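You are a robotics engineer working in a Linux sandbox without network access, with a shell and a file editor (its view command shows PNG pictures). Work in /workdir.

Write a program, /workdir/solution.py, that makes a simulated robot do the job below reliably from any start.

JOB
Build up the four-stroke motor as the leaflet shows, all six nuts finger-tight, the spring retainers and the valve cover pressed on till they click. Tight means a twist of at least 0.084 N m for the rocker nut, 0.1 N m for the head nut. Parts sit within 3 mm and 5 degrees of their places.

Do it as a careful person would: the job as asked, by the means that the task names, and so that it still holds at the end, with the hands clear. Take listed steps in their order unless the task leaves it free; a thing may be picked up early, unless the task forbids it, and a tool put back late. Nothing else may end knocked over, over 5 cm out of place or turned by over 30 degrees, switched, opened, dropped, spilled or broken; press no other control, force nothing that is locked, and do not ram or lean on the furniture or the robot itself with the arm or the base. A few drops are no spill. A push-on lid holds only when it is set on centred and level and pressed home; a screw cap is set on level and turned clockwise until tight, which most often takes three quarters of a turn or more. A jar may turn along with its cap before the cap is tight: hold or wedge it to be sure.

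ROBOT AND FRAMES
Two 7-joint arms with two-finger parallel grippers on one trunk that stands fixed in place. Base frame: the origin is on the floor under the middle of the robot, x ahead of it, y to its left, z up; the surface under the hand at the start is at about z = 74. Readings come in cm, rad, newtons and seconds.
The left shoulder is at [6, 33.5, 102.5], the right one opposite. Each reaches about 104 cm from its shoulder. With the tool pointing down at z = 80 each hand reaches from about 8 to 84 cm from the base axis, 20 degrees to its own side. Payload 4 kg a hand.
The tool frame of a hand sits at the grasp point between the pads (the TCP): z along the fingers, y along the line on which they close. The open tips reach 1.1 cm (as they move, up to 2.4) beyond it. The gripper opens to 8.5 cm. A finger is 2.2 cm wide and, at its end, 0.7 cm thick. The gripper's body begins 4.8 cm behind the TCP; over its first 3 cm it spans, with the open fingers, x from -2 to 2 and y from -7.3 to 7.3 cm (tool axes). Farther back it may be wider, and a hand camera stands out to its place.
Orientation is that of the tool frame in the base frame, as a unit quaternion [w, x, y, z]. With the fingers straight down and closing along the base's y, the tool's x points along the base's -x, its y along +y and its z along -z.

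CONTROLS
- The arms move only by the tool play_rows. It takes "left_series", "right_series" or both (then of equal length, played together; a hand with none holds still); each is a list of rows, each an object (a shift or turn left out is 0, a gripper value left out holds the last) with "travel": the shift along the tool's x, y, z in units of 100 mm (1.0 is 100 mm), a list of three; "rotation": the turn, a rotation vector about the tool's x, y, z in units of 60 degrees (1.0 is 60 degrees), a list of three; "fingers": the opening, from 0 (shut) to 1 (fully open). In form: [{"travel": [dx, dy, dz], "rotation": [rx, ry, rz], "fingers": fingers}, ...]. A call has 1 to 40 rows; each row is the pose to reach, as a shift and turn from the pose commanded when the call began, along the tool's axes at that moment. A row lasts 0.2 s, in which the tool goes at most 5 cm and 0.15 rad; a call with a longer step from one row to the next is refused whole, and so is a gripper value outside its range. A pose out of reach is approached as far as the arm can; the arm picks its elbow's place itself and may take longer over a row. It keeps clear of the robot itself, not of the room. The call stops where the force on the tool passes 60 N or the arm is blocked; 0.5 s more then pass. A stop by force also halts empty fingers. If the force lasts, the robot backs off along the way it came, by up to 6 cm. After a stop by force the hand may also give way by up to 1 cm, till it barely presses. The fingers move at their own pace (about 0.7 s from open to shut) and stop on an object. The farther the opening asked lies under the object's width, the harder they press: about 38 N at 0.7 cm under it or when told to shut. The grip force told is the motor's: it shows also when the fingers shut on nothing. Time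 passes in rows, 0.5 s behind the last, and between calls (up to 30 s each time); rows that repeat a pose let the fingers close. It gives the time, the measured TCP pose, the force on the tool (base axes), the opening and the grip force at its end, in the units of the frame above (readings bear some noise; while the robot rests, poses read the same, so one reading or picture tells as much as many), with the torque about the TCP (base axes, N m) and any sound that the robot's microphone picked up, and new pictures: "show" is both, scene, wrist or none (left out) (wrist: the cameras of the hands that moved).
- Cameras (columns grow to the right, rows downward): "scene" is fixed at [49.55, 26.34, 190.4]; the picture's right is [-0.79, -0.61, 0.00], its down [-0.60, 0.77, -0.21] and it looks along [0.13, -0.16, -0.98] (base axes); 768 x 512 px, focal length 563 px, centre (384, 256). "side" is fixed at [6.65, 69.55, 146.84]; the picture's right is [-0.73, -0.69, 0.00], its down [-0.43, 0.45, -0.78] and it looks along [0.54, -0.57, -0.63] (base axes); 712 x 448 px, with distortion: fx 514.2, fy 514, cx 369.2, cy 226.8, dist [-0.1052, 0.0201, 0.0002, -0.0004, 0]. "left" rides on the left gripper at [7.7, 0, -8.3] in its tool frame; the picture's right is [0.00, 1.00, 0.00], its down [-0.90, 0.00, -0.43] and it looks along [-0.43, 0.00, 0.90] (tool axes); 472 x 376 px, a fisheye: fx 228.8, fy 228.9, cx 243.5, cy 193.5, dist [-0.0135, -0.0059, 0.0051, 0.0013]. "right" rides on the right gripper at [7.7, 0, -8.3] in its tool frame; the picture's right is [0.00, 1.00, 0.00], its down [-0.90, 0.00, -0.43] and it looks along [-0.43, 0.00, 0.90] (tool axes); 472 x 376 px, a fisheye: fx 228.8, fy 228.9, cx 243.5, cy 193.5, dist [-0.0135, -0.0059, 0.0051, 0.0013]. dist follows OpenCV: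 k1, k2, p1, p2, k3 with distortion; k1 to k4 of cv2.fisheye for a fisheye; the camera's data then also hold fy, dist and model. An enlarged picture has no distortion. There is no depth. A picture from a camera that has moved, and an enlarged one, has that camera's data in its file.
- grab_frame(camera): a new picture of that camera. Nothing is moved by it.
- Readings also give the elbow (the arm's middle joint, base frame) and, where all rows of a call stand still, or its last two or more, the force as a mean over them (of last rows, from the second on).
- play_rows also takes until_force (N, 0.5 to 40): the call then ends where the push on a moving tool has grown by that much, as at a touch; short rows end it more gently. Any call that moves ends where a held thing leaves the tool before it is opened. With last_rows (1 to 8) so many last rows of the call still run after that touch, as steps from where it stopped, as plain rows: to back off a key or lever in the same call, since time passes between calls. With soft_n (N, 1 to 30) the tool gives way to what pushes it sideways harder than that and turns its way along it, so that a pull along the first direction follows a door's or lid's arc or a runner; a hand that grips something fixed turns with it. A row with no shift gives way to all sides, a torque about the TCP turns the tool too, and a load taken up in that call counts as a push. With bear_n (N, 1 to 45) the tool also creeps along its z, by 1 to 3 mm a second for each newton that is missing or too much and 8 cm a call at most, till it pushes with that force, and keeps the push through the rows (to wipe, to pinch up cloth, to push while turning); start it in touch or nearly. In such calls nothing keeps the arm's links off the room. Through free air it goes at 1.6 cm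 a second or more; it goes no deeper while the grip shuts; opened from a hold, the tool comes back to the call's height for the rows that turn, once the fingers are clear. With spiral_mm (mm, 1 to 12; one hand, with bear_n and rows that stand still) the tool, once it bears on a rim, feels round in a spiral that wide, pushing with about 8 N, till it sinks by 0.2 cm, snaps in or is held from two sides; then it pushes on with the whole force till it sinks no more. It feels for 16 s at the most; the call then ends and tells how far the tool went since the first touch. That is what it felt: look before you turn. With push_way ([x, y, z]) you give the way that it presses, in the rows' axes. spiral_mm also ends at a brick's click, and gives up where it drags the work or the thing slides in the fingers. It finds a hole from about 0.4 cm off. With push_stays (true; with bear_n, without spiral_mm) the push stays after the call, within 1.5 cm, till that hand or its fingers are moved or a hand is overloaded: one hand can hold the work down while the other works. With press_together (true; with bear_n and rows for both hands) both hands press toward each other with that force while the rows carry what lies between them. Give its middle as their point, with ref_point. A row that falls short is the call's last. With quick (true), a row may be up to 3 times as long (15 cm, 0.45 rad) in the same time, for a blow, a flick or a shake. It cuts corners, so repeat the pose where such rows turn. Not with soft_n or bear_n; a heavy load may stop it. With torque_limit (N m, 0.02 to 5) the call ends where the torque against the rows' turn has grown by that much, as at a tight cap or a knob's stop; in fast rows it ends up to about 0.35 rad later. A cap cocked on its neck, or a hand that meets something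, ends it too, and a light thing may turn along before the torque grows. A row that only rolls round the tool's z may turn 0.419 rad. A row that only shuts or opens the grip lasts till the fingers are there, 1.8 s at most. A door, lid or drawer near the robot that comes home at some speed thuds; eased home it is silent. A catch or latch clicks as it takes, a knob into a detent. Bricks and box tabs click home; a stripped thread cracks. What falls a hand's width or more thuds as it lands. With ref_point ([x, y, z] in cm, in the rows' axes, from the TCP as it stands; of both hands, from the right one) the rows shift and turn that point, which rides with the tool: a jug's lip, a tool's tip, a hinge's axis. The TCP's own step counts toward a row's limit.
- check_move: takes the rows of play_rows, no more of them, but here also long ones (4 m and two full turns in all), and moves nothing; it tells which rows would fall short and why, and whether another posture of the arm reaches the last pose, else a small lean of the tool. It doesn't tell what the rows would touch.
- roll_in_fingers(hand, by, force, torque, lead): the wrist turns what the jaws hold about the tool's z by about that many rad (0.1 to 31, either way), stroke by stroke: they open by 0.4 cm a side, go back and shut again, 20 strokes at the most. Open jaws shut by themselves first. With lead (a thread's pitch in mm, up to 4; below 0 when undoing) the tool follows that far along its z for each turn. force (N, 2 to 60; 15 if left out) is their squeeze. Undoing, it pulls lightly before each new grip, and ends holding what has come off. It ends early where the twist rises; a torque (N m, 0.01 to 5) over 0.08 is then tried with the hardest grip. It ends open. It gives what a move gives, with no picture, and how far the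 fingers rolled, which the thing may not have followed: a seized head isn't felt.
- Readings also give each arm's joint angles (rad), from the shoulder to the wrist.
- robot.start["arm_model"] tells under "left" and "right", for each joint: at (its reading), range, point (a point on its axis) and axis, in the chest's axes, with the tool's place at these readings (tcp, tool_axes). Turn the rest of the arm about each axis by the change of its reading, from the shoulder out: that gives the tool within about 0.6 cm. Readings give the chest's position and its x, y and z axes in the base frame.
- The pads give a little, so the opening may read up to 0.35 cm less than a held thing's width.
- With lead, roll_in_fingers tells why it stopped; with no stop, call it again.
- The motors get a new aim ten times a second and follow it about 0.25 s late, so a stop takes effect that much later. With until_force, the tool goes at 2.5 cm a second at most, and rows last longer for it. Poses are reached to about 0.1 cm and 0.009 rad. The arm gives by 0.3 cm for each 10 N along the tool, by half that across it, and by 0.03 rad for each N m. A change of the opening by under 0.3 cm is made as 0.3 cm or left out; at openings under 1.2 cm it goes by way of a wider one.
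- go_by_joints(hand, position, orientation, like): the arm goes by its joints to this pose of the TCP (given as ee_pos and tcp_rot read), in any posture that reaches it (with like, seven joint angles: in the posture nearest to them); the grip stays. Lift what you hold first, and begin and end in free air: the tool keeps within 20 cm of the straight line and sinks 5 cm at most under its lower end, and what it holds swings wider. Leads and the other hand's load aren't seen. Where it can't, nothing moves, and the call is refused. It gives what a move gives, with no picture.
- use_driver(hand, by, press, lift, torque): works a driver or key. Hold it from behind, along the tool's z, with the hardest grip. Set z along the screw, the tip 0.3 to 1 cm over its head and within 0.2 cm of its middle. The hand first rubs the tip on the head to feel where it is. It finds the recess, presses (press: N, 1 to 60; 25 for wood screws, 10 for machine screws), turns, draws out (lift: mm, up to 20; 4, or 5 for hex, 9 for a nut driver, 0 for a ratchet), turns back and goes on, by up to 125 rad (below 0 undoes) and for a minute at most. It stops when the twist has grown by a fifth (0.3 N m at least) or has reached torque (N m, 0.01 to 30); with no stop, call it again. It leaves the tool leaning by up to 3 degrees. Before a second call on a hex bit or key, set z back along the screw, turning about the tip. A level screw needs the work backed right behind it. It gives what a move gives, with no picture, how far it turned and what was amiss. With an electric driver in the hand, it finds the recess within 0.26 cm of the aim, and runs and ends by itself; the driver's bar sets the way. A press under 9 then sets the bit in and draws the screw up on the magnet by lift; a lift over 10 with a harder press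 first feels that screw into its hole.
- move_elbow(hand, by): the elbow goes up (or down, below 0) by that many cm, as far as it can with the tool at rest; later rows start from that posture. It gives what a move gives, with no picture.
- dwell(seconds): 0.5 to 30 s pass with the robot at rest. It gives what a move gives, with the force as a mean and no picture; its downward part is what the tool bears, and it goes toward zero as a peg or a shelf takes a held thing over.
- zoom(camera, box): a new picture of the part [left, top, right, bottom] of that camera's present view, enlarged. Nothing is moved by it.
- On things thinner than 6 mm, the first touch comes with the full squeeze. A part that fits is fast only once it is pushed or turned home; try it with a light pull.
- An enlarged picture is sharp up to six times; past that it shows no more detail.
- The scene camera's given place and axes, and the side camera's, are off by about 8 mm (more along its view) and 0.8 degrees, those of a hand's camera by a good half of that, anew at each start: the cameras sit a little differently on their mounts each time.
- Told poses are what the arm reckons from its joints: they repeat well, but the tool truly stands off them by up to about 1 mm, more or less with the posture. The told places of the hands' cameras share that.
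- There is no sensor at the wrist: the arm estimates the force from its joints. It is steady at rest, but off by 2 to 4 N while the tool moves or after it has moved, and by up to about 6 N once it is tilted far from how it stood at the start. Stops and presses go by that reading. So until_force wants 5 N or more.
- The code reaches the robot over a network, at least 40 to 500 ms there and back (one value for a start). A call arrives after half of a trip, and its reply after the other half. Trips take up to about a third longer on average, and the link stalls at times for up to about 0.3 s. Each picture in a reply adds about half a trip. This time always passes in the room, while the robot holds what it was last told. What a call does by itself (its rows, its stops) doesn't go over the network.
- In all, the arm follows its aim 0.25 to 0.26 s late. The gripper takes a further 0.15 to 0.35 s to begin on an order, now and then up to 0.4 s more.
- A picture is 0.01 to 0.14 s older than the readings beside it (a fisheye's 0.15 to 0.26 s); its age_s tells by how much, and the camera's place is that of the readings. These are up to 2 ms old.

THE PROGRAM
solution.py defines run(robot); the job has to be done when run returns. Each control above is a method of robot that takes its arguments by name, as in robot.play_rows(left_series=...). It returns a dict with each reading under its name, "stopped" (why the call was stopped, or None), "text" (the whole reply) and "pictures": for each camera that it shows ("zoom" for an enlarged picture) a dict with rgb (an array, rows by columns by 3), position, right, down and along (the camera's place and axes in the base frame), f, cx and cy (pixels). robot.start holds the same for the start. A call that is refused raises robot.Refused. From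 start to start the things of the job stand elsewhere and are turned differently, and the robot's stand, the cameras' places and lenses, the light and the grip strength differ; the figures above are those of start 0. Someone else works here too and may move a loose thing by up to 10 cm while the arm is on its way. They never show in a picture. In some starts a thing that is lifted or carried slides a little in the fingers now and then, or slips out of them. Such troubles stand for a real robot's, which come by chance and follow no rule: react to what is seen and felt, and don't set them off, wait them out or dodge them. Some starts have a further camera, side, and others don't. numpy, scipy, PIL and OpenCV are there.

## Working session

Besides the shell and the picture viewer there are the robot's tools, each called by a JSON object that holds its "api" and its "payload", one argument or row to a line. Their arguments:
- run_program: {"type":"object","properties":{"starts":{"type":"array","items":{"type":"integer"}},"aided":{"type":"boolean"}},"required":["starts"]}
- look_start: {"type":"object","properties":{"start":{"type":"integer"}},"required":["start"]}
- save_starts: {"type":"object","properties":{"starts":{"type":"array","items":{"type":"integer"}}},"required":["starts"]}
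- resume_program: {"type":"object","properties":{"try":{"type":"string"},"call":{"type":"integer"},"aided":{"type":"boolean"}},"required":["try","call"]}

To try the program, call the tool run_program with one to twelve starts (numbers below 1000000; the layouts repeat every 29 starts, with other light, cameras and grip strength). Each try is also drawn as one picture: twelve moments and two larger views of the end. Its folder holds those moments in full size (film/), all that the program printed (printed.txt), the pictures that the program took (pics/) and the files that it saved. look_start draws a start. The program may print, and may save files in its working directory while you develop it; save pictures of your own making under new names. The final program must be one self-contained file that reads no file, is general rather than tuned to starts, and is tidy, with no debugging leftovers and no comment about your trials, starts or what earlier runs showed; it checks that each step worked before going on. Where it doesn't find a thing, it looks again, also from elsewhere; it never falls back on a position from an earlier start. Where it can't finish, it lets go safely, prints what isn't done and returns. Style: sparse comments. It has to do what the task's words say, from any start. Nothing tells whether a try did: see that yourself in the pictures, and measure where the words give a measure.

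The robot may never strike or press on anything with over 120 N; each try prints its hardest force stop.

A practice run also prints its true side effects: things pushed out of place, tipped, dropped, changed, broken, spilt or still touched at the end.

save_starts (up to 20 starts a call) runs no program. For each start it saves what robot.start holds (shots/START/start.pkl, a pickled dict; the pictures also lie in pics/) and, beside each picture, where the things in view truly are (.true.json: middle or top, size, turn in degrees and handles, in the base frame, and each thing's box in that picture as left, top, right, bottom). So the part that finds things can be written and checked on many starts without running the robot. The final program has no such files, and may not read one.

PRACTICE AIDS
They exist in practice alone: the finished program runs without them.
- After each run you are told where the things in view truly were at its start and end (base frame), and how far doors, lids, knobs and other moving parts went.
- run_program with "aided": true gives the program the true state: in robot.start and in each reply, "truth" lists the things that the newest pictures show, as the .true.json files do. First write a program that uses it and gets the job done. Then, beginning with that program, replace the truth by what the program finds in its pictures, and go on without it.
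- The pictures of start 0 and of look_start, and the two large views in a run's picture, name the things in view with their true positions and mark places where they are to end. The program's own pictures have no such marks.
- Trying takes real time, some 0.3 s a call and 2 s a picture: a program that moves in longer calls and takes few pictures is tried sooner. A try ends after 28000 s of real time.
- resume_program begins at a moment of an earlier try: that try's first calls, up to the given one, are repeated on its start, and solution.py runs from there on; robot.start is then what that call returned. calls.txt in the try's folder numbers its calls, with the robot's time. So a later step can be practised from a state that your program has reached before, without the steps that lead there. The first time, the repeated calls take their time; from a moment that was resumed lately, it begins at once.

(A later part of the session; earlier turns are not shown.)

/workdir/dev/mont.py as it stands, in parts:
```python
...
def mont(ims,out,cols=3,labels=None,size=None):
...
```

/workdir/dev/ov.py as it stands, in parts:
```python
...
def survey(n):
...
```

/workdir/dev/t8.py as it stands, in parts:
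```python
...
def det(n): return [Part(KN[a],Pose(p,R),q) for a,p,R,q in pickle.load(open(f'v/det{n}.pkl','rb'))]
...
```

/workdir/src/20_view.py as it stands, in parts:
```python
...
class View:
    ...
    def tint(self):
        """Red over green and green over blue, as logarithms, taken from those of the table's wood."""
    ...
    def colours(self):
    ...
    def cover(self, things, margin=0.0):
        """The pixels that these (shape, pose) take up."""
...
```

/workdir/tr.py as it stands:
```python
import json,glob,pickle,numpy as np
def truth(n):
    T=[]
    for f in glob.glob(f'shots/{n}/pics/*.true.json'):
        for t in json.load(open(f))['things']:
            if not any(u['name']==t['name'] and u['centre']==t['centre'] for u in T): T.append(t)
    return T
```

```bash
cd /workdir && cat src/20_view.py src/25_fit.py src/27_detect.py
```

```text
# ---------------------------------------------------------------- pictures

class View:
    """A pinhole picture with its camera's pose."""

    def __init__(self, rgb, pose, f, centre, tool=None, width=8.5):
        self.rgb, self.pose, self.f, self.centre = rgb, pose, f, np.array(centre, float)
        self.tool, self.width, self.trends = tool, width, {}
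        self.smooth = cv2.GaussianBlur(np.sqrt(rgb.astype(np.float32) * 255), (0, 0), 0.9)

    def pixel(self, points):
        local = (np.asarray(points, float) - self.pose.p) @ self.pose.R
        return self.f * local[..., :2] / np.maximum(local[..., 2:], 0.1) + self.centre

    def on_level(self, pixels, z):
        flat_ray = (np.asarray(pixels, float) - self.centre) / self.f
        ray = np.concatenate([flat_ray, np.ones_like(flat_ray[..., :1])], axis=-1) @ self.pose.R.T
        return self.pose.p + ray * (z - self.pose.p[2]) / np.minimum(ray[..., 2:], -1e-3)

    def shows(self, pixels, border=3):
        size = vec(*self.rgb.shape[1::-1])
        return np.all((pixels >= border) & (pixels <= size - 1 - border), axis=-1)

    def scale(self, point):
        """Pixels to a cm at this point."""
        return self.f / np.maximum((point - self.pose.p) @ self.pose.R[:, 2], 0.1)

    def sideways(self, points, normals):
        """The way in which each point must move to shift its pixel along the normal."""
        local = (points - self.pose.p) @ self.pose.R
        return np.column_stack([normals, -np.sum(normals * local[:, :2], axis=1) / local[:, 2]]) @ self.pose.R.T

    def trend(self, blur):
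        """The run of the edges at each pixel, as a doubled angle."""
        if blur not in self.trends:
            gx, gy = (cv2.Sobel(self.smooth, -1, dx, 1 - dx) / 8 for dx in (1, 0))
            doubled = np.stack([np.sum(gx * gx - gy * gy, axis=2), np.sum(2 * gx * gy, axis=2)], axis=2)
            doubled /= np.sum(gx * gx + gy * gy, axis=2, keepdims=True) + 12
            self.trends[blur] = cv2.GaussianBlur(doubled, (0, 0), 0.8 * blur)
        return self.trends[blur]

    @cached_property
    def tint(self):
        """Red over green and green over blue, as logarithms, taken from those of the table's wood."""
        light = np.log(cv2.GaussianBlur(self.rgb.astype(np.float32), (0, 0), 1.2) + 6)
        tint = light[..., :2] - light[..., 1:]
        some = tint[::4, ::4].reshape(-1, 2)
        counts, reds, yellows = np.histogram2d(*some.T, bins=40, range=((0.1, 0.5), (0.15, 0.7)))
        i, j = np.unravel_index(ndimage.gaussian_filter(counts, 1.5).argmax(), counts.shape)
        wood = some[(np.abs(some - (reds[i], yellows[j])) < (0.06, 0.1)).all(axis=1)]
        return tint - (np.median(wood, axis=0) if len(wood) else np.float32((0.25, 0.35)))

    @cached_property
    def colours(self):
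        red, warm, yellow = self.tint[..., 0], self.tint.sum(axis=2), self.tint[..., 1] - self.tint[..., 0]
        wood = ((np.abs(yellow) < 0.06) | (warm > 0.2) & (np.abs(yellow) < 0.14)) & (warm > -0.2)
        sigma = 0.25 * self.scale(self.on_level(vec(*self.rgb.shape[1::-1]) / 2, TABLE))
        local = cv2.GaussianBlur(np.clip(yellow, -0.06, 0.06), (0, 0), min(sigma, 12))
        pale = (local > 0.024) & (yellow < 0.14) & (np.abs(warm) < 0.25)
        return {"grey": (yellow < -0.06) & (red < 0.15) & (warm > -0.8), "blue": (yellow < -0.18) & (warm < -0.65),
                "brass": (yellow > 0.15) & (red > -0.35), "green": (yellow > 0.25) & (red < -0.35), "red": red > 0.45,
                "pale": pale, "wood": wood}

    def cover(self, things, margin=0.0):
        """The pixels that these (shape, pose) take up."""
        mask = np.zeros(self.rgb.shape[:2], np.uint8)
        for shape, pose in things:
            thickness = int(2 * margin * min(self.scale(pose(shape.centre)), 200))
            for body in shape.bodies:
                hull = cv2.convexHull(np.clip(self.pixel(pose(body)), -9000, 9000).round().astype(np.int32))
                cv2.fillConvexPoly(mask, hull, 1)
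                if thickness:
                    cv2.polylines(mask, [hull], True, 1, thickness)
        return mask > 0

    @property
    def hand(self):
        return finger_shape(round(self.width, 1)), self.tool

    @staticmethod
    def sample(image, pixels):
        shape = pixels.shape[:-1]
        u = pixels.reshape(-1, 2).astype(np.float32)
        count = len(u)
        u = np.pad(u, ((0, -count % 1024 if count else 1024), (0, 0))).reshape(-1, 1024, 2)
        out = cv2.remap(image, u[..., 0], u[..., 1], cv2.INTER_LINEAR, borderMode=cv2.BORDER_REPLICATE)
        return out.reshape((-1,) + image.shape[2:])[:count].reshape(shape + image.shape[2:])

    def project(self, points, tangents):
        pixels = self.pixel(points)
        along = unit(self.pixel(points + 0.01 * tangents) - pixels)
        return pixels, np.stack([-along[..., 1], along[..., 0]], axis=-1)

    def edge_offsets(self, pixels, normals, reach):
        """How far along each normal the best edge lies, and how strong it is."""
        steps = np.arange(-reach - 1.5, reach + 1.51, 0.5)
        profile = self.sample(self.smooth, pixels[:, None] + steps[:, None] * normals[:, None])
        slope = np.linalg.norm(profile[:, 3:] - profile[:, :-3], axis=2) / 1.5
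        steps = steps[:-3] + 0.75
        inner = slope[:, 1:-1]
        peak = (inner >= slope[:, 2:]) & (inner > slope[:, :-2])
        merit = peak * np.sqrt(inner) * np.exp(-0.5 * (steps[1:-1] / reach) ** 2)
        k, i = merit.argmax(axis=1) + 1, np.arange(len(pixels))
        a, b, c = slope[i, k - 1], slope[i, k], slope[i, k + 1]
        return steps[k] + 0.25 * (a - c) / np.minimum(a - 2 * b + c, -1e-6), b * (merit.max(axis=1) > 0)


def merge(tiles, centre, half):
    """One picture, looking straight down, from tiles that were taken at the same pose."""
    eye = tiles[0].pose.p
    f = float(np.mean([t.f for t in tiles]))
    per_cm = f / (eye[2] - TABLE)
    size = int(2 * half * per_cm)
    axes = np.column_stack([-EY, -EX, -UP])
    middle = size / 2 - per_cm * ((centre - eye) @ axes)[:2]
    whole = View(np.zeros((1, 1, 3)), Pose(eye, axes), f, middle)
    ground = whole.on_level(np.stack(np.meshgrid(np.arange(size), np.arange(size)), axis=-1), TABLE)
    total, weight = np.zeros((size, size, 3), np.float32), np.zeros((size, size), np.float32)
    for tile in tiles:
        pixels = tile.pixel(ground)
        colour = tile.sample(tile.rgb.astype(np.float32), pixels)
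        inside = np.minimum(pixels, vec(*tile.rgb.shape[1::-1]) - 1 - pixels).min(axis=-1)
        share = np.clip(inside / 30, 0, 1).astype(np.float32) ** 2
        both = (share > 0.05) & (weight > 0.05)
        if both.sum() > 200:
            colour *= np.median((total[both] / weight[both, None] + 1) / (colour[both] + 1), axis=0)
        total += colour * share[..., None]
        weight += share
    rgb = np.clip(total / np.maximum(weight, 1e-6)[..., None], 0, 255).astype(np.uint8)
    return View(rgb, whole.pose, f, middle, tiles[0].tool, tiles[0].width)


# ---------------------------------------------------------------- finding shapes in pictures

def visible(view, shape, pose, screens=(), most=2000):
    """The shape's edges that the view shows, as points, pixels and normals. Screens: (shape, pose) in the way."""
    points, tangents = shape.outline(pose.inv()(view.pose.p), most)
    points, tangents = pose(points), tangents @ pose.R.T
    pixels, normals = view.project(points, tangents)
    keep = view.shows(pixels) & (np.abs(np.sum(tangents * unit(points - view.pose.p), axis=1)) < 0.97)
    for other, place in screens:
        keep &= ~other.hides(place.inv()(points), place.inv()(view.pose.p), 0.04)
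    return points[keep], pixels[keep], normals[keep]


def fit(sights, pose, slack, axes=np.eye(3), reach=0.4, pivot=None, prior=None):
    """Draws a pose onto the edges of sights (view, shape, screens); slack is its likely error along and about the axes."""
    prior = prior or pose
    pivot = sights[0][1].centre if pivot is None else pivot
    stiffness = np.maximum(slack, 1e-4) ** -2.0
    finest = 2.5 / sights[0][0].scale(pose(sights[0][1].centre))
    for span in [*np.geomspace(max(reach, finest), finest, 5), finest]:
        centre, rows, offsets, weights = pose(pivot), [], [], []
        for view, shape, screens in sights:
            points, pixels, normals = visible(view, shape, pose, screens)
            found, strength = view.edge_offsets(pixels, normals, span * view.scale(pose(shape.centre)))
            way = view.sideways(points, normals)
            rows.append(np.hstack([way @ axes, np.cross(points - centre, way) @ axes]))
            offsets.append(found / view.scale(points))
            weights.append(strength / (strength + 3))
        rows, offsets, weights = map(np.concatenate, (rows, offsets, weights))
        drift = np.concatenate([(centre - prior(pivot)) @ axes, rotvec(pose.R @ prior.R.T) @ axes])
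        step = np.zeros(6)
        for scale in span * vec(1, 0.6, 0.4, 0.4):
            w = weights / (1 + ((offsets - rows @ step) / scale) ** 2) ** 2 * 30 / (weights.sum() + 10) / (0.015 + span / 5) ** 2
            step = np.linalg.solve(rows.T * w @ rows + np.diag(stiffness), rows.T @ (w * offsets) - stiffness * drift)
        pose = pose.turned(turn(axes @ step[3:]), centre).moved(axes @ step[:3])
    return pose


def agreement(view, shape, pose, screens=()):
    """How well the shape's edges are matched, from 0 to 1, and how many of them are in sight."""
    _, pixels, normals = visible(view, shape, pose, screens)
    if len(pixels) < 8:
        return 0.0, len(pixels)
    grain = max(1.0, 0.025 * view.scale(pose.p))
    bearing = normals @ (1, 1j)
    trend = view.sample(view.trend(1), pixels[:, None] + grain * vec(-1, 0, 1)[:, None] * normals[:, None]) @ (1, 1j)
    return float(np.mean((trend * bearing.conj()[:, None] ** 2).real.max(axis=1))), len(pixels)


def search(view, shape, poses, radius, grain, screens=()):
    """Slides each of the poses about within the radius; gives (score, pose), best first."""
    per_cm = view.scale(poses[0](shape.centre))
    stride = max(1, int(grain * per_cm))
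    trend = view.trend(stride)[::stride, ::stride] @ np.array([1, 1j], np.complex64)
    n = int(np.ceil(radius * per_cm / stride))
    windows = np.lib.stride_tricks.sliding_window_view(np.pad(trend, n), (2 * n + 1, 2 * n + 1))
    found = []
    for pose in poses:
        _, pixels, normals = visible(view, shape, pose, screens, 300)
        if len(pixels) < 8:
            continue
        u, v = np.minimum(np.round(pixels / stride).astype(int), np.array(trend.shape[::-1]) - 1).T
        score = np.tensordot(np.complex64(normals @ (1, -1j)) ** 2, windows[v, u], 1).real / (len(pixels) + 20)
        shift = (np.array(np.unravel_index(score.argmax(), score.shape))[::-1] - n) * stride
        centre = pose(shape.centre)
        found.append((float(score.max()), pose.moved(view.on_level(view.pixel(centre) + shift, centre[2]) - centre)))
    return sorted(found, key=lambda item: -item[0])


ON_TABLE = vec(0.5, 0.5, 0.05, 0.002, 0.002, 0.2)


def spots(view, kind, taken):
    """Places on the table where a patch of the kind's colour and size lies amid wood, with their merit."""
    height = TABLE + kind.resting(kind.laid_out)(kind.shape.centre)[2]
    r = kind.size * view.f / (view.pose.p[2] - height)
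    shrink = max(1, int(r / 4))

    def blurred(mask, sigma):
        return ndimage.gaussian_filter(cv2.blur(np.float32(mask), (shrink, shrink))[::shrink, ::shrink], sigma * r / shrink)

    patch = blurred(view.colours[kind.colour] & ~taken, 0.6)
    merit = patch * blurred(view.colours["wood"] & ~taken, 1.6) / (blurred(~taken, 1.6) + 0.01)
    peaks = np.argwhere((patch == ndimage.maximum_filter(patch, int(2 * r / shrink) + 1)) & (merit > 0.08))
    inner = [np.clip(np.min([u, v, len(patch) - v, patch.shape[1] - u]) * shrink / r, 0.3, 1) for v, u in peaks]
    return [(merit[v, u] * share, view.on_level(vec(u, v) * shrink, height)) for (v, u), share in zip(peaks, inner)]


def rating(view, part, screens):
    """How well edges and colour bear the part out in this view, from 0 to 1."""
    inside, hidden = view.cover([part.body]), view.cover(screens, 0.1)
    around = view.cover([part.body], 0.8) & ~view.cover([part.body], 0.3) & ~hidden
    colour = view.colours[part.kind.colour]
    share, halo = (colour[mask].sum() / (mask.sum() + 1) for mask in (inside & ~hidden, around))
    return agreement(view, *part.body, screens)[0] * np.interp(share, (0, 0.3), (0.55, 1)) * (1 - 0.7 * halo)


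def in_sight(view, part, screens):
    whole = len(part.kind.shape.outline(part.pose.inv()(view.pose.p))[0])
    return len(visible(view, *part.body, screens)[0]) / whole


def judge(part, views, screens):
    """Refines the part's pose on all views that show it, and rates it."""
    shares = np.array([in_sight(view, part, screens + [view.hand]) for view in views])
    best = [i for i in np.argsort(-shares)[:3] if shares[i] > max(0.3, 0.6 * shares.max())]
    sights = [(views[i], part.kind.shape, screens + [views[i].hand]) for i in best]
    if sights:
        part.pose = fit(sights, part.pose, ON_TABLE, reach=0.3)
        own = [Part(part.kind, fit([sight], part.pose, vec(0.2, 0.2, 0.02, 0, 0, 0.01), reach=0.25)) for sight in sights]
        ratings = [rating(view, seen, hiding) for seen, (view, _, hiding) in zip(own, sights)]
        part.quality = float((np.mean(ratings) + max(ratings)) / 2 * min(1, 0.3 + shares.max()))
    return part


def candidates(views, kind, known, fallen=False):
    """All that might be a part of this kind on the table, apart from what is known."""
    screens = [part.body for part in known]
    offers = [(merit, spot, view) for view in views for merit, spot in spots(view, kind, view.cover(screens + [view.hand], 0.12))]
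    grain, tried, found = np.clip(0.03 * kind.shape.radius, 0.07, 0.2), [], []
    for _, spot, view in sorted(offers, key=lambda offer: -offer[0]):
        if len(tried) >= 3 * kind.count + 8 or kind in LARGE and any(part.quality > 0.65 for part in found):
            break
        if spot[0] > 95 or any(norm(spot - other) < 0.3 * kind.size + 0.3 for other in tried):
            continue
        tried.append(spot)
        near = [part.body for part in known if norm(part.centre - spot) < part.kind.shape.radius + kind.shape.radius + 6]
        showing = [v for v in views if v.shows(v.pixel(spot), -50)]
        for attitude in (kind.laid_out,) + kind.fallen * fallen:
            best = search(view, kind.shape, kind.guesses(spot, attitude, grain), 0.4 + 0.6 * kind.size, grain, near + [view.hand])
            best = [pose for score, pose in best if score > 0.07]
            turned_round = [pose for pose in best if norm(rotvec(pose.R.T @ best[0].R)) > 1.2]
            found += [judge(Part(kind, pose), showing, near) for pose in best[:1] + turned_round[:1]]
    return found


def overlap(a, b):
    return any(p.kind.shape.hides(p.pose.inv()([q.centre - 3 * UP]), p.pose.inv()(q.centre + 50 * UP), 0.2)[0] for p, q in ((a, b), (b, a)))


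def detect(views, wanted, known, fallen=False):
    """The best candidates for the wanted kinds; a kind is listed as often as it is wanted."""
    wanted, found = list(wanted), []
    for group in [[kind] for kind in LARGE] + [SMALL + (ROD,) * fallen]:
        offers = [part for kind in group if kind in wanted for part in candidates(views, kind, known + found, fallen)]
        for part in sorted(offers, key=lambda part: -part.quality):
            if part.kind in wanted and part.quality > 0.25 and not any(overlap(part, other) for other in known + found):
                wanted.remove(part.kind)
                found.append(part)
    return found
```

```bash
cd /workdir && cat src/30_arm.py src/40_terrain.py src/50_plan.py; cat dev/t9.py dev/ov.py dev/xb.py dev/e20.py
```

```text
# ---------------------------------------------------------------- one arm

UPPER, FORE, HAND = 42.1, 31.4, 31.0
SPAN = 72.6
ELBOW_UP = [-0.55, 0.35, -0.5, 1.6, 0.15, 1.3, 1.5]


def camera_pose(picture):
    axes = np.array([picture["right"], picture["down"], picture["along"]], float).T
    return Pose(picture["position"], turn(rotvec(axes)))


def between(a, b, stride=4.5, swing=0.14):
    """Poses that lead from a to b, a row apart."""
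    spin = rotvec(a.R.T @ b.R)
    n = int(max(1, np.ceil(norm(b.p - a.p) / stride), np.ceil(norm(spin) / swing)))
    return [Pose(a.p + (b.p - a.p) * i / n, a.R @ turn(spin * i / n)) for i in range(1, n + 1)]


def lean(pose):
    """The turn that takes a tool from straight down to this pose's slant."""
    return rotvec(tipping(-UP, pose.R[:, 2]))


def mount_error(views):
    """How the camera sits off its given place, from pictures of the pads at several openings."""
    tool, camera = views[0].tool, views[0].pose
    sights = [(view, pads_shape(round(view.width, 2)), ()) for view in views]
    guesses = [tool.moved(depth * camera.R[:, 2]) for depth in np.linspace(-1.5, 1.5, 7)]
    fits = []
    for _, pads in search(views[1], sights[1][1], guesses, 1.4, 0.04) + search(views[2], sights[2][1], guesses, 1.4, 0.04):
        for reach in (0.35, 0.2):
            pads = fit(sights, pads, vec(0.4, 0.4, 0.5, 0.008, 0.008, 0.008), reach=reach, pivot=tool.inv()(camera.p), prior=tool)
        fits.append((np.mean([agreement(view, shape, pads)[0] for view, shape, _ in sights]), pads))
    quality, pads = max(fits, key=lambda item: item[0])
    return quality, camera.inv() @ tool @ pads.inv() @ camera


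class Arm:
    def __init__(self, robot, side):
        self.robot, self.side = robot, side
        self.sign = 1 if side == "left" else -1
        self.shoulder = np.array(robot.start["chest position"]) + robot.start["arm_model"][side]["point"][1]
        self.note(robot.start)
        self.lens = robot.start["pictures"][side]
        self.mount = self.pose.inv() @ camera_pose(self.lens)
        self.mount_error = Pose()
        self.home = Pose((40, 46 * self.sign, 106), downward(np.pi))

    def note(self, reply, aim=None):
        def reading(name):
            return np.array(reply[f"{self.side}_{name}"], float)

        self.pose = Pose(reading("ee_pos"), Rotation.from_quat(np.roll(reading("tcp_rot"), -1)).as_matrix())
        self.force, self.joints = reading("ft_force"), reading("joint angles")
        self.width, self.squeeze = float(reading("grip_width")), float(reading("grip_force"))
        self.text, self.stopped = reply["text"], reply["stopped"]
        self.arrived = (aim is not None and not self.stopped and norm(aim.p - self.pose.p) < 0.3
                        and norm(rotvec(aim.R.T @ self.pose.R)) < 0.025)
        self.aim = aim if self.arrived else self.pose
        if "left the tool" in (self.stopped or ""):
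            raise Lost("the part slipped out")

    def posture(self, pose):
        """With the elbow up: the shoulder's distance from the wrist, and the wrist's bend and roll."""
        z = pose.R[:, 2]
        out = pose.p - HAND * z - self.shoulder
        span = norm(out)
        along = min((UPPER ** 2 - FORE ** 2 + span ** 2) / (2 * span), UPPER - 0.1)
        elbow = out * along / span + unit(UP - out * out[2] / span ** 2) * np.sqrt(UPPER ** 2 - along ** 2)
        forearm = unit(out - elbow)
        hinge = unit(np.cross(UP, out))
        bend = np.cross(forearm, z)
        roll = np.arctan2(-bend @ pose.R[:, 0], -bend @ pose.R[:, 1])
        return span, np.arccos(forearm @ z) * np.sign(bend @ hinge), roll

    def within_reach(self, pose, pivot=None):
        """The pose, leant toward the shoulder about the pivot as far as the arm's length asks for."""
        axis = unit(np.cross(pose.p - self.shoulder, UP))
        for _ in range(100):
            if norm(pose.p - HAND * pose.R[:, 2] - self.shoulder) <= SPAN:
                break
            pose = pose.turned(turn(0.005 * axis), pivot)
        return pose

    def route(self, a, b):
        """Poses from a to b; the hand turns the way round that the wrist allows."""
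        def yaw(pose):
            plain = heading(-(turn(lean(pose)).T @ pose.R)[:, 0])
            rough = np.pi + heading(pose.p - self.shoulder) - self.posture(pose)[2]
            return rough + wrap(plain - rough)

        if norm(rotvec(a.R.T @ b.R)) < 0.25 and norm(a.p - b.p) < 10:
            return between(a, b)
        (lean_a, lean_b), (yaw_a, yaw_b) = map(lean, (a, b)), map(yaw, (a, b))
        n = int(np.ceil(max(norm(b.p - a.p) / 4.5, np.hypot(norm(lean_b - lean_a), yaw_b - yaw_a) / 0.13)))
        return [Pose(a.p + t * (b.p - a.p), turn(lean_a + t * (lean_b - lean_a)) @ downward(yaw_a + t * (yaw_b - yaw_a)))
                for t in np.arange(1, n + 1) / n]

    def rows(self, path, width=None):
        steps = [self.aim.inv() @ pose for pose in path]
        grip = {} if width is None else {"fingers": float(np.clip(width / 8.5, 0, 1))}
        return [{"travel": (s.p / 10).tolist(), "rotation": (rotvec(s.R) * 3 / np.pi).tolist(), **grip} for s in steps]

    def play(self, path, width=None, **options):
        reply = self.robot.play_rows(**{f"{self.side}_series": self.rows(path, width)}, **options)
        self.note(reply, None if "bear_n" in options else path[-1])

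    def follow(self, path, width=None):
        path = path + path[-1:]
        for first in range(0, len(path), 40):
            self.play(path[first:first + 40], width)
            if not self.arrived:
                break
        if self.stopped or norm(self.pose.p - path[-1].p) > 0.5:
            raise Trouble(f"the {self.side} arm did not get through")

    def move(self, pose, width=None):
        self.follow(self.route(self.aim, pose), width)

    def fingers(self, width):
        self.play([self.aim], width)

    def unfold(self, pose):
        """Goes by the joints into the elbow-up posture."""
        quaternion = np.roll(Rotation.from_matrix(pose.R).as_quat(), 1)
        self.note(self.robot.go_by_joints(hand=self.side, position=pose.p.tolist(), orientation=quaternion.tolist(), like=ELBOW_UP), pose)

    def pixel(self, points):
        """Where points show in the hand camera's wide picture."""
        local = (self.pose @ self.mount @ self.mount_error).inv()(points)
        side = np.linalg.norm(local[:, :2], axis=1) + 1e-9
        angle = np.arctan2(side, local[:, 2])
        bent = angle * np.polyval([*self.lens["dist"][::-1], 1], angle ** 2)
        return local[:, :2] * (bent / side)[:, None] * (self.lens["f"], self.lens["fy"]) + (self.lens["cx"], self.lens["cy"])

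    def zoom(self, points):
        """An enlarged picture that takes in these points."""
        pixels, size = self.pixel(np.array(points, float)), vec(*self.lens["rgb"].shape[1::-1])
        low = np.clip(np.floor(pixels.min(axis=0)), 0, size - 24)
        high = np.clip(np.ceil(pixels.max(axis=0)), low + 24, size)
        picture = self.robot.zoom(camera=self.side, box=[int(v) for v in (*low, *high)])["pictures"]["zoom"]
        return View(picture["rgb"], camera_pose(picture) @ self.mount_error, picture["f"],
                    (picture["cx"] - 0.5, picture["cy"] - 0.5), self.pose, self.width)

    def look(self, centre, radius):
        axes = (self.pose @ self.mount).R.T[:2]
        return self.zoom(centre + radius * np.vstack([axes, -axes]))

    def overview(self, x, y, half):
        """A sharp picture of a square of the table."""
        centre, cross = vec(x, y, TABLE), (half / 2 + 1) * np.array([EX, -EX, EY, -EY])
        return merge([self.zoom(centre + half / 2 * vec(dx, dy, 0) + cross) for dx, dy in ((-1, -1), (-1, 1), (1, 1), (1, -1))], centre, half)

    def calibrate(self):
        self.mount_error, views = Pose(), []
        for width in (8.5, 5.0, 2.0):
            self.fingers(width)
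            y = width / 2 + 1.2
            views.append(self.zoom(self.pose([(1.1, y, -2.8), (1.1, -y, -2.8), (-1.1, 0, -2.6), (1.1, 0, 3.2)])))
        quality, self.mount_error = mount_error(views)
        return quality > 0.7


# ---------------------------------------------------------------- what stands in the way

CORNER, EXTENT, CELL = vec(20, -76), vec(90, 156), 0.1
MARGINS = (0.0, 0.1, 0.3, 0.6, 1.0, 1.6)
CEILING = 29.0


def clutter_map(views, known):
    """Heights of all that is neither table nor a known part: what is left once the rays to bare wood are cut out."""
    cell, heights = 0.3, np.concatenate([np.arange(0.5, 4, 0.5), np.arange(4, CEILING + 0.1, 1.0)])
    size = (EXTENT / cell).astype(int)
    seen, clear = np.zeros((2, len(heights), *size), bool)
    for view in views:
        explained = view.cover([part.body for part in known], 0.45)
        odd = np.uint8((~view.colours["wood"] | view.colours["pale"]) & ~explained)
        odd = cv2.morphologyEx(cv2.morphologyEx(odd, cv2.MORPH_OPEN, np.ones((5, 5))), cv2.MORPH_CLOSE, np.ones((13, 13)))
        state = np.uint8(np.where(view.cover([view.hand], 0.3) | (view.rgb.max(axis=2) == 0), 0, 1 + odd))
        for k, height in enumerate(heights):
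            first, right, below = view.pixel(level(CORNER + cell * vec((0.5, 0.5), (0.5, 1.5), (1.5, 0.5)), TABLE + height))
            layer = cv2.warpAffine(state, np.column_stack([right - first, below - first, first]), size[::-1].tolist(),
                                   flags=cv2.INTER_NEAREST | cv2.WARP_INVERSE_MAP)
            clear[k] |= layer == 1
            seen[k] |= layer == 2
    labels = ndimage.label(seen & ~clear)[0]
    solid = np.isin(labels, labels[0][labels[0] > 0])
    for k in range(1, len(heights)):
        solid[k] |= solid[k - 1] & ~clear[k]
    top = np.float32((solid * (heights[:, None, None] + 0.5)).max(axis=0))
    return cv2.resize(cv2.morphologyEx(top, cv2.MORPH_OPEN, np.ones((3, 3))), None, fx=3, fy=3, interpolation=cv2.INTER_NEAREST)


class Terrain:
    """Heights over the table, as they are and widened by each of the margins."""

    def __init__(self, clutter, parts):
        height = clutter.copy()
        bodies = sorted((part.pose(body) for part in parts for body in part.kind.shape.bodies), key=lambda body: body[:, 2].max())
        drawn = np.zeros_like(height)
        for body in bodies:
            outline = cv2.convexHull(np.int32(((body[:, :2] - CORNER) / CELL - 0.5)[:, ::-1] * 16))
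            cv2.fillConvexPoly(drawn, outline, float(body[:, 2].max() - TABLE), shift=4)
        self.layers = [np.maximum(height, drawn)]
        for i in range(1, round(MARGINS[-1] / CELL) + 1):
            height = cv2.dilate(height if i > 1 else self.layers[0], cv2.getStructuringElement((cv2.MORPH_RECT, cv2.MORPH_CROSS)[i % 2], (3, 3)))
            if np.isclose(MARGINS, i * CELL).any():
                self.layers.append(height)

    def depth(self, points, layer):
        """How far the points would have to rise to be clear."""
        i, j = np.clip((points[:, :2] - CORNER) / CELL, 0, vec(*self.layers[0].shape) - 1).astype(int).T
        return float(np.max(self.layers[layer][i, j] + TABLE - points[:, 2]))

    def room(self, tool, width):
        """The number of margins that the hand keeps in this pose; 0 where it touches."""
        fingers, wrist = tool(finger_shape(round(width, 1)).skin), tool(wrist_shape().skin)
        for layer in range(len(MARGINS) - 1):
            if self.depth(fingers, layer) > -0.04 or self.depth(wrist, min(layer + 3, len(MARGINS) - 1)) > -0.4:
                return layer
        return len(MARGINS) - 1

    def free_spots(self, radius):
        """Bare places on the table that both arms reach with ease, best first."""
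        distance = cv2.distanceTransform(np.uint8(self.layers[0] < 0.1), cv2.DIST_L2, 3) * CELL
        spots = np.array([(x, y) for x in np.arange(38, 57, 2.0) for y in np.arange(-24, 25, 2.0)])
        room = distance[tuple(((spots - CORNER) / CELL).astype(int).T)] - radius
        merit = np.minimum(room, 8) - 0.08 * np.linalg.norm(spots - (50, 0), axis=1)
        return [spots[i] for i in np.argsort(-merit) if room[i] > 1]


# ---------------------------------------------------------------- choosing an arm and a hold

SLANTS = (0, 2, 4, 6, 9, 12, 16, 20, 25, 30, 35, 40, 45)
CRAMPED = (np.inf, 5.0, 2.0, 0.8, 0.3, 0.0)


@dataclass
class Plan:
    cost: float
    arm: Arm
    grip: Grip
    hold: Pose
    start: Pose
    goal: Pose


def slant(pose):
    return float(np.degrees(np.arccos(np.clip(abs(pose.R[2, 2]), 0, 1))))


def holds(part, goal):
    """Tool poses in the part's frame that keep the pads off the ground, where it lies and where it is to go."""
    upright = part.pose.R[2, 2] > 0.9
    offsets = np.array([(x, 0, z) for x in np.arange(-0.95, 0.96, 0.05) for z in np.arange(0.1, 1.21, 0.05)])
    for grip in part.kind.grips:
        if grip.turning == upright and goal.R[2, 2] > 0.9 or not grip.turning and goal.R[2, 2] < 0.9:
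            continue
        floors = [(part.pose.R[2], TABLE + 0.1 - part.pose.p[2]),
                  (UP, grip.floor) if goal.R[2, 2] > 0.9 else (goal.R[2], TABLE + 0.15 - goal.p[2])]
        angles = range(-180, 180, 5) if grip.turning else sorted({side * a for a in SLANTS for side in (-1, 1)})
        for flip, angle in itertools.product((0, np.pi), angles):
            R = downward(grip.yaw + flip, np.radians(angle))
            tips = grip.centre + offsets @ R.T
            fits = np.all([tips @ up - 1.1 * abs(R[:, 0] @ up) > floor - 1e-3 for up, floor in floors], axis=0)
            bite = np.minimum(offsets[:, 2], 1.1 - np.abs(offsets[:, 0]))
            merit = np.where(fits, bite - 0.1 * np.abs(offsets[:, 0]) + 0.01 * offsets[:, 2], -9)
            if merit.max() > 0 and max(R[:, 2] @ up for up, _ in floors) < -0.5:
                yield grip, Pose(tips[merit.argmax()] - R[:, 2] * tip_depth(grip.width), R), 0.3 / bite[merit.argmax()]


def strain(arm, tool, rise):
    """The cost of a tool pose for the arm, which must also be able to rise from it."""
    span = norm(tool.p + rise * UP - HAND * tool.R[:, 2] - arm.shoulder)
    if span > SPAN:
        return np.inf
    near, bend, roll = arm.posture(tool)
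    if near < 34 or not 0.35 < bend < 1.95 or abs(roll) > 2.7:
        return np.inf
    return (slant(tool) / 18) ** 2 + 0.12 * max(0, span - 66) + 0.1 * roll ** 2 + 2 * max(0, abs(bend - 1.2) - 0.5)


def alike(pose, period):
    if pose.R[2, 2] < 0.9:
        return [pose]
    return [pose @ flat(0, 0, 0, yaw) for yaw in np.arange(0, 2 * np.pi - 0.01, period or np.pi / 12)]


def choose(arms, terrain, part, goals, rise, final):
    """The best way to take the part and bring it to one of the goals, or None."""
    def best(ranked, arm, hold, width, limit):
        choice = (limit, None)
        for cost, pose in ranked:
            if cost >= choice[0]:
                break
            tool = pose @ hold
            sight = np.linspace(tool(arm.mount.p), pose(part.kind.shape.centre), 12)[:-3]
            cost += CRAMPED[terrain.room(tool, width)] + 2.5 * (terrain.depth(sight, 2) > 0)
            choice = min(choice, (cost, pose), key=lambda item: item[0])
        return choice

    def rank(arm, poses, hold, height):
        return sorted(((strain(arm, pose @ hold, height), pose) for pose in poses), key=lambda item: item[0])

    options, starts = [], alike(part.pose, part.kind.period)
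    for (grip, hold, cost), arm in itertools.product(holds(part, goals[0]), arms):
        if slant(goals[0] @ hold) < (grip.slant + 0.5 if final or part.kind in (GASKET, HEAD) else 60):
            at_start, at_goal = rank(arm, starts, hold, 4.0 if part.kind is ROD else 2.0), rank(arm, goals, hold, rise)
            options.append((cost + at_start[0][0] + at_goal[0][0], cost, arm, grip, hold, at_start, at_goal))
    plan = Plan(np.inf, *[None] * 5)
    for bound, cost, arm, grip, hold, at_start, at_goal in sorted(options, key=lambda option: option[0]):
        if bound >= plan.cost:
            break
        start_cost, start = best(at_start, arm, hold, grip.width + grip.gap, plan.cost - cost - at_goal[0][0])
        goal_cost, goal = best(at_goal, arm, hold, grip.width + 0.6, plan.cost - cost - start_cost)
        if start and goal:
            plan = Plan(cost + start_cost + goal_cost, arm, grip, hold, start, goal)
    return plan if plan.arm else None


from t8 import *
import time
o=[]
for n in eval(sys.argv[1]):
    V=survey(n); F=[]
    for p in sorted(det(n),key=lambda p:-p.quality):
        if sum(q.kind is p.kind for q in F)<p.kind.count: F.append(p)
    t=time.time(); C=clutter_map(V,F); t1=time.time(); T=Terrain(C,F); print(t1-t,time.time()-t1,C.shape)
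    im=cv2.applyColorMap(np.uint8(np.sqrt(T.layers[0]/30)*255),cv2.COLORMAP_TURBO)[::-1,::-1,::-1]; o.append(np.ascontiguousarray(im))
mont(o,'v/a.png',2,size=780); print(len(finger_shape(2.4).skin),len(wrist_shape().skin))
import sys; sys.path.insert(0,'/workdir/dev')
from sv import *
g5=pickle.load(open('/workdir/v/g5.pkl','rb'))
def cal(c):
    h=np.array([g5['%s%d'%(c['side'][0].upper(),i)] for i in range(6)]); v=view(c); v.pose=v.pose@Pose(h[:3],turn(h[3:])); return v
def draw(v,items,k=2,im=None,gamma=.7):
    if im is None: im=cv2.resize((255*(v.rgb/255.)**gamma).astype(np.uint8),None,fx=k,fy=k,interpolation=cv2.INTER_CUBIC)
    for shape,pose,*sc in items:
        _,px,n=visible(v,shape,pose,sc[0] if sc else ())
        for u in px: cv2.circle(im,tuple(np.round(((u+.5)*k-.5)*8).astype(int)),8,(255,0,255),-1,cv2.LINE_AA,3)
    return im
def fs(v): return [(finger_shape(round(v.width,1)),v.tool)]
def unpack(d): return View(d['rgb'],Pose(*d['cam']),d['f'],d['c'],Pose(*d['tool']),d['w'])
def survey(n):
    if n>=12: return [unpack(d) for d in pickle.load(open(f'/workdir/runs/021_start{n}/survey.pkl','rb'))]
    S=pickle.load(open(f'/workdir/runs/007_start{n}/shots.pkl','rb')); F=[view(c) for c in S if c['tag']=='fingers']
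    E={'left':mount_error(F[:3])[1],'right':mount_error(F[3:])[1]}; S=[c for c in S if c['tag']!='fingers']; out=[]
    for i in range(0,len(S),4):
        T=[view(s) for s in S[i:i+4]]
        for t in T: t.pose=t.pose@E[S[i]['side']]
        out.append(merge(T,np.array([float(a) for a in S[i]['tag'].split()[1:]]+[74.]),21))
    return out
import time, pickle
np.set_printoptions(precision=3,suppress=True,linewidth=200)
_log=open('log.txt','w'); SHOTS=[]
def log(*a): print(*a,file=_log,flush=True)
def snap(v,tag):
    SHOTS.append(dict(rgb=v.rgb,tag=tag,position=v.pose.p,right=v.pose.R[:,0],down=v.pose.R[:,1],along=v.pose.R[:,2],f=v.f,cx=v.centre[0]+.5,cy=v.centre[1]+.5,p=v.tool.p,R=v.tool.R,w=v.width)); log('shot',len(SHOTS)-1,tag)
def dump(): pickle.dump(SHOTS,open('shots.pkl','wb'))
def extra(t):
    return ' | '.join(l for l in t.split('\n') if l and not any(l.startswith(k) for k in ('left_','right_','chest','left joints','right joints')))
def st(a,tag=''): log(tag,a.side[0],'p',a.pose.p,'f',a.force,'w',a.width,a.squeeze,'q67',a.joints[5:],np.array(a.posture(a.pose)),(a.stopped or '')[:18],'' if a.arrived else 'NA',extra(a.text))
def mv(a,pose,w=None,tag='',stride=4.5,swing=.14,hold=1,**kw):
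    path=(between(a.aim,pose,stride,swing) if stride<4.5 else a.route(a.aim,pose))+[pose]*hold
    for i in range(0,len(path),40): a.play(path[i:i+40],w,**kw)
    st(a,tag)
def tool(x,y,z,yaw,tilt=0): return Pose((x,y,z),downward(np.radians(yaw),np.radians(tilt)))
def side(robot,P,rad,tag,cam='side'):
    c=robot.start['pictures'].get(cam) or side.c[cam]; X=camera_pose(c).inv()(P); u=c['f']*X[:2]/X[2]+(c['cx'],c['cy']); h=c['f']*rad/X[2]
    p=dict(robot.zoom(camera=cam,box=[int(u[0]-h),int(u[1]-h),int(u[0]+h),int(u[1]+h)])['pictures']['zoom']); p['tag']=tag; SHOTS.append(p)
def prime(robot):
    for cam in ('left','right','side','scene'):
        if cam not in robot.start['pictures']:
            try: robot.start['pictures'][cam]=robot.grab_frame(camera=cam)['pictures'][cam]
            except Exception as e: pass
    if 'arm_model' not in robot.start: robot.start['arm_model']={s:{'point':[0,[6,33.54*k,0]]} for s,k in (('left',1),('right',-1))}
class Proxy:
    def __init__(s,robot):
        s._r=robot; s.start=dict(robot.start)
        if s.start.get('time_s',1)>0:
            s.start.update(robot.dwell(seconds=.5)); s.start['pictures']={}; prime(s)
    def __getattr__(s,k): return getattr(s._r,k)
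def lower(a,pose,force=6,stride=.15,tag='lower'):
    for i in range(4):
        f0=a.force[2]; mv(a,pose,stride=stride,until_force=force,tag=tag,hold=0)
        if not a.stopped or a.force[2]-f0>2.5: break
def attips(P,yaw,w,tilt=0):
    R=downward(np.radians(yaw),np.radians(tilt)); return Pose(np.array(P,float)-R[:,2]*tip_depth(w),R)
def pack(v): return dict(rgb=v.rgb,cam=(v.pose.p,v.pose.R),f=v.f,c=v.centre,tool=(v.tool.p,v.tool.R),w=v.width)
def run(robot):
    arms=[Arm(robot,'left'),Arm(robot,'right')]; out=[]
    for a in arms: a.unfold(Pose((44,42*a.sign,106),downward(a.sign*np.pi/2)))
    for a in arms:
        ys=(44,26,8) if a.sign>0 else (-44,-28,-10)
        a.move(Pose((52,ys[0],104),downward(np.pi))); ok=a.calibrate(); log(ok,a.mount_error.p,rotvec(a.mount_error.R))
        for y in ys: a.move(Pose((44,y,106),downward(np.pi)),8.5); out.append(pack(a.overview(46,y,21)))
        for y in ys[::-1]: a.move(Pose((79,y,106),downward(np.pi,.5))); out.append(pack(a.overview(79,y,21)))
        a.move(a.home)
    pickle.dump(out,open('survey.pkl','wb'))
```

```bash
cd /workdir && cat dev/sv.py dev/t7.py dev/t8.py dev/ed.py; cat > dev/t10.py <<'E'
from t8 import *
n=int(sys.argv[1]); V=survey(n); F=[]
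for p in sorted(det(n),key=lambda p:-p.quality):
    if sum(q.kind is p.kind for q in F)<p.kind.count: F.append(p)
o=[]
for i in eval(sys.argv[2]):
    view=V[i]
    explained = view.cover([part.body for part in F], 0.45)
    odd = np.uint8((~view.colours["wood"] | view.colours["pale"]) & ~explained)
    odd = cv2.morphologyEx(cv2.morphologyEx(odd, cv2.MORPH_OPEN, np.ones((5, 5))), cv2.MORPH_CLOSE, np.ones((13, 13)))
    o.append(view.rgb); im=view.rgb.copy(); im[odd>0]=im[odd>0]//2+np.uint8([127,0,127]); o.append(im)
mont(o,'v/a.png',4,size=400)
E
python dev/t10.py 12 "[0,1,2,3,4,5]"
```

```text
import sys,pickle,glob; sys.path.insert(0,'/workdir/dev'); sys.path.insert(0,'/workdir')
from mont import mont
import numpy as np
G={}
for f in sorted(glob.glob('/workdir/src/*.py')): exec(compile(open(f).read(),f,'exec'),G)
globals().update({k:v for k,v in G.items() if not k.startswith('__')})
np.set_printoptions(precision=2,suppress=True,linewidth=200)
def view(c):
    M=np.array([c['right'],c['down'],c['along']],float).T; u,_,vt=np.linalg.svd(M)
    return View(c['rgb'],Pose(c['position'],u@vt),c['f'],np.array([c['cx'],c['cy']])-.5,Pose(c['p'],c['R']),c['w'])
def stations(n):
    S=pickle.load(open(glob.glob(f'/workdir/runs/007_start{n}/shots.pkl')[0],'rb')); out=[]; S=[c for c in S if c['tag']!='fingers']
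    for i in range(0,len(S),4):
        c=np.array([float(a) for a in S[i]['tag'].split()[1:]]+[74.]); out.append(merge([view(s) for s in S[i:i+4]],c,22))
    return out
if __name__=='__main__':
    V=stations(int(sys.argv[1])); print([(v.rgb.shape,v.pose.p,round(v.f)) for v in V])
    mont([V[i].rgb for i in (3,2,6,7,0,1,5,4)],'v/a.png',4,size=480)
from ov import *
from tr import truth
import time
N={'head gasket':GASKET,'cylinder head':HEAD,'guide plate':PLATE,'blue valve spring':SPRING,'rocker arm':ROCKER,'head nut':HEAD_NUT,'spring retainer':RETAINER,'rocker nut':ROCKER_NUT}
def one(n):
    V=survey(n); T=truth(n); t=time.time()
    F=detect(V,[k for k in LARGE+SMALL for _ in range(k.count+(k in SMALL))],[]); t=time.time()-t; out=[]; used=set(); emax=0
    tt=[(N[x['name']],np.array(x['centre'])) for x in T if x['name'] in N]+[(HOLDER,np.mean([x['centre'] for x in T if x['name']=='push rod'],0))]
    qs={}
    for k,c in tt:
        m=[p for p in F if p.kind is k and norm((p.centre-c)[:2])<1]
        if not m: out.append(f'MISS {k.name} {c[:2]}')
        else: used.add(m[0]); emax=max(emax,norm((m[0].centre-c)[:2])); qs[k.name]=min(qs.get(k.name,1),m[0].quality)
    ex=[f'{p.kind.name[:9]}({p.centre[0]:.0f},{p.centre[1]:.0f}){p.quality:.2f}' for p in F if p not in used]
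    pickle.dump([(p.kind.name,p.pose.p,p.pose.R,p.quality) for p in F],open(f'v/det{n}.pkl','wb'))
    return f'{n} {t:.0f}s e{emax:.2f} '+' '.join(f'{q:.2f}'[1:] for q in qs.values())+' | '+' '.join(out+ex)
if __name__=='__main__':
    from multiprocessing import Pool
    cv2.setNumThreads(1)
    with Pool(2) as p:
        for s in p.imap(one,eval(sys.argv[1])): print(s,flush=True)
from ov import *
KN={k.name:k for k in LARGE+SMALL}
def det(n): return [Part(KN[a],Pose(p,R),q) for a,p,R,q in pickle.load(open(f'v/det{n}.pkl','rb'))]
def crop(n,xy,half=8,k=0,mask=None,V=None):
    V=V or survey(n); c=np.array([*xy,74.]); v=sorted(V,key=lambda v:norm(v.pixel(c)/v.rgb.shape[0]-.5))[k]
    im=draw(v,[p.body for p in det(n)],k=1) if not mask else np.uint8(v.rgb*(.35+.65*v.colours[mask][...,None]))
    u=v.pixel(c).astype(int); h=int(half*v.scale(c)); return np.pad(im,((h,h),(h,h),(0,0)))[u[1]:u[1]+2*h,u[0]:u[0]+2*h]
if __name__=='__main__':
    o=[crop(*a) for a in eval(sys.argv[1])]; mont(o,'v/a.png',min(len(o),5),size=int(sys.argv[2]) if len(sys.argv)>2 else 340)
def rep(f,a,b,n=None):
    f='/workdir/src/'+f; s=open(f).read(); assert a in s,a
    open(f,'w').write(s.replace(a,b))
def block(f,start,end,new):
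    f='/workdir/src/'+f; s=open(f).read(); i=s.index(start); j=s.index(end,i+1) if end else len(s)
    open(f,'w').write(s[:i]+new+s[j:])
```

View /workdir/v/a.png

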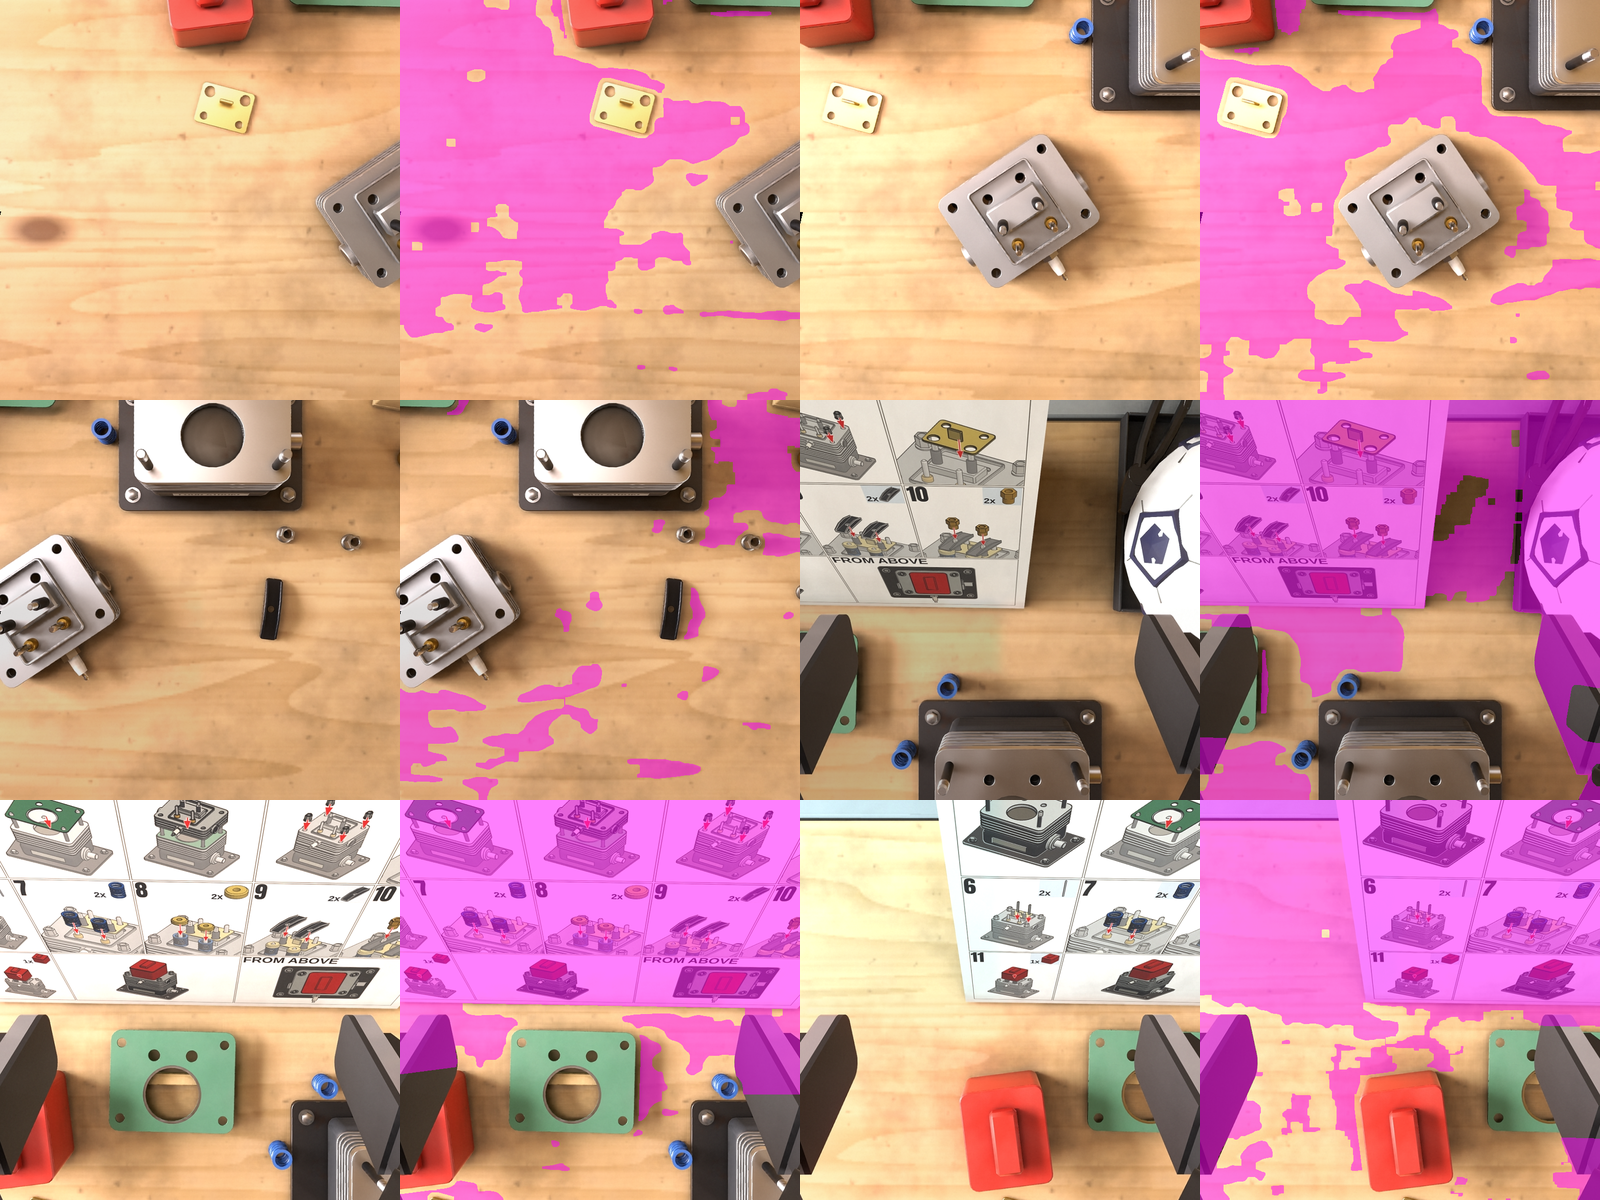

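```bash
cd /workdir && cat > dev/t11.py <<'E'
from t8 import *
o=[]
def odd_of(view,F):
    red, warm, yellow = view.tint[..., 0], view.tint.sum(axis=2), view.tint[..., 1] - view.tint[..., 0]
    c=view.colours
    return (warm<-0.3)&(view.tint[...,1]<-0.17) | c['red']
for n,i in eval(sys.argv[1]):
    view=survey(n)[i]
    odd=odd_of(view,None)
    o.append(view.rgb); im=view.rgb.copy(); im[odd>0]=im[odd>0]//2+np.uint8([127,0,127]); o.append(im)
mont(o,'v/a.png',6,size=280)
E
python dev/t11.py "[(12,0),(12,3),(12,5),(12,6),(12,10),(12,11),(17,6),(17,10),(17,11),(22,0),(22,6),(22,11),(23,0),(23,10),(23,11)]"
```

```text
(no output)
```

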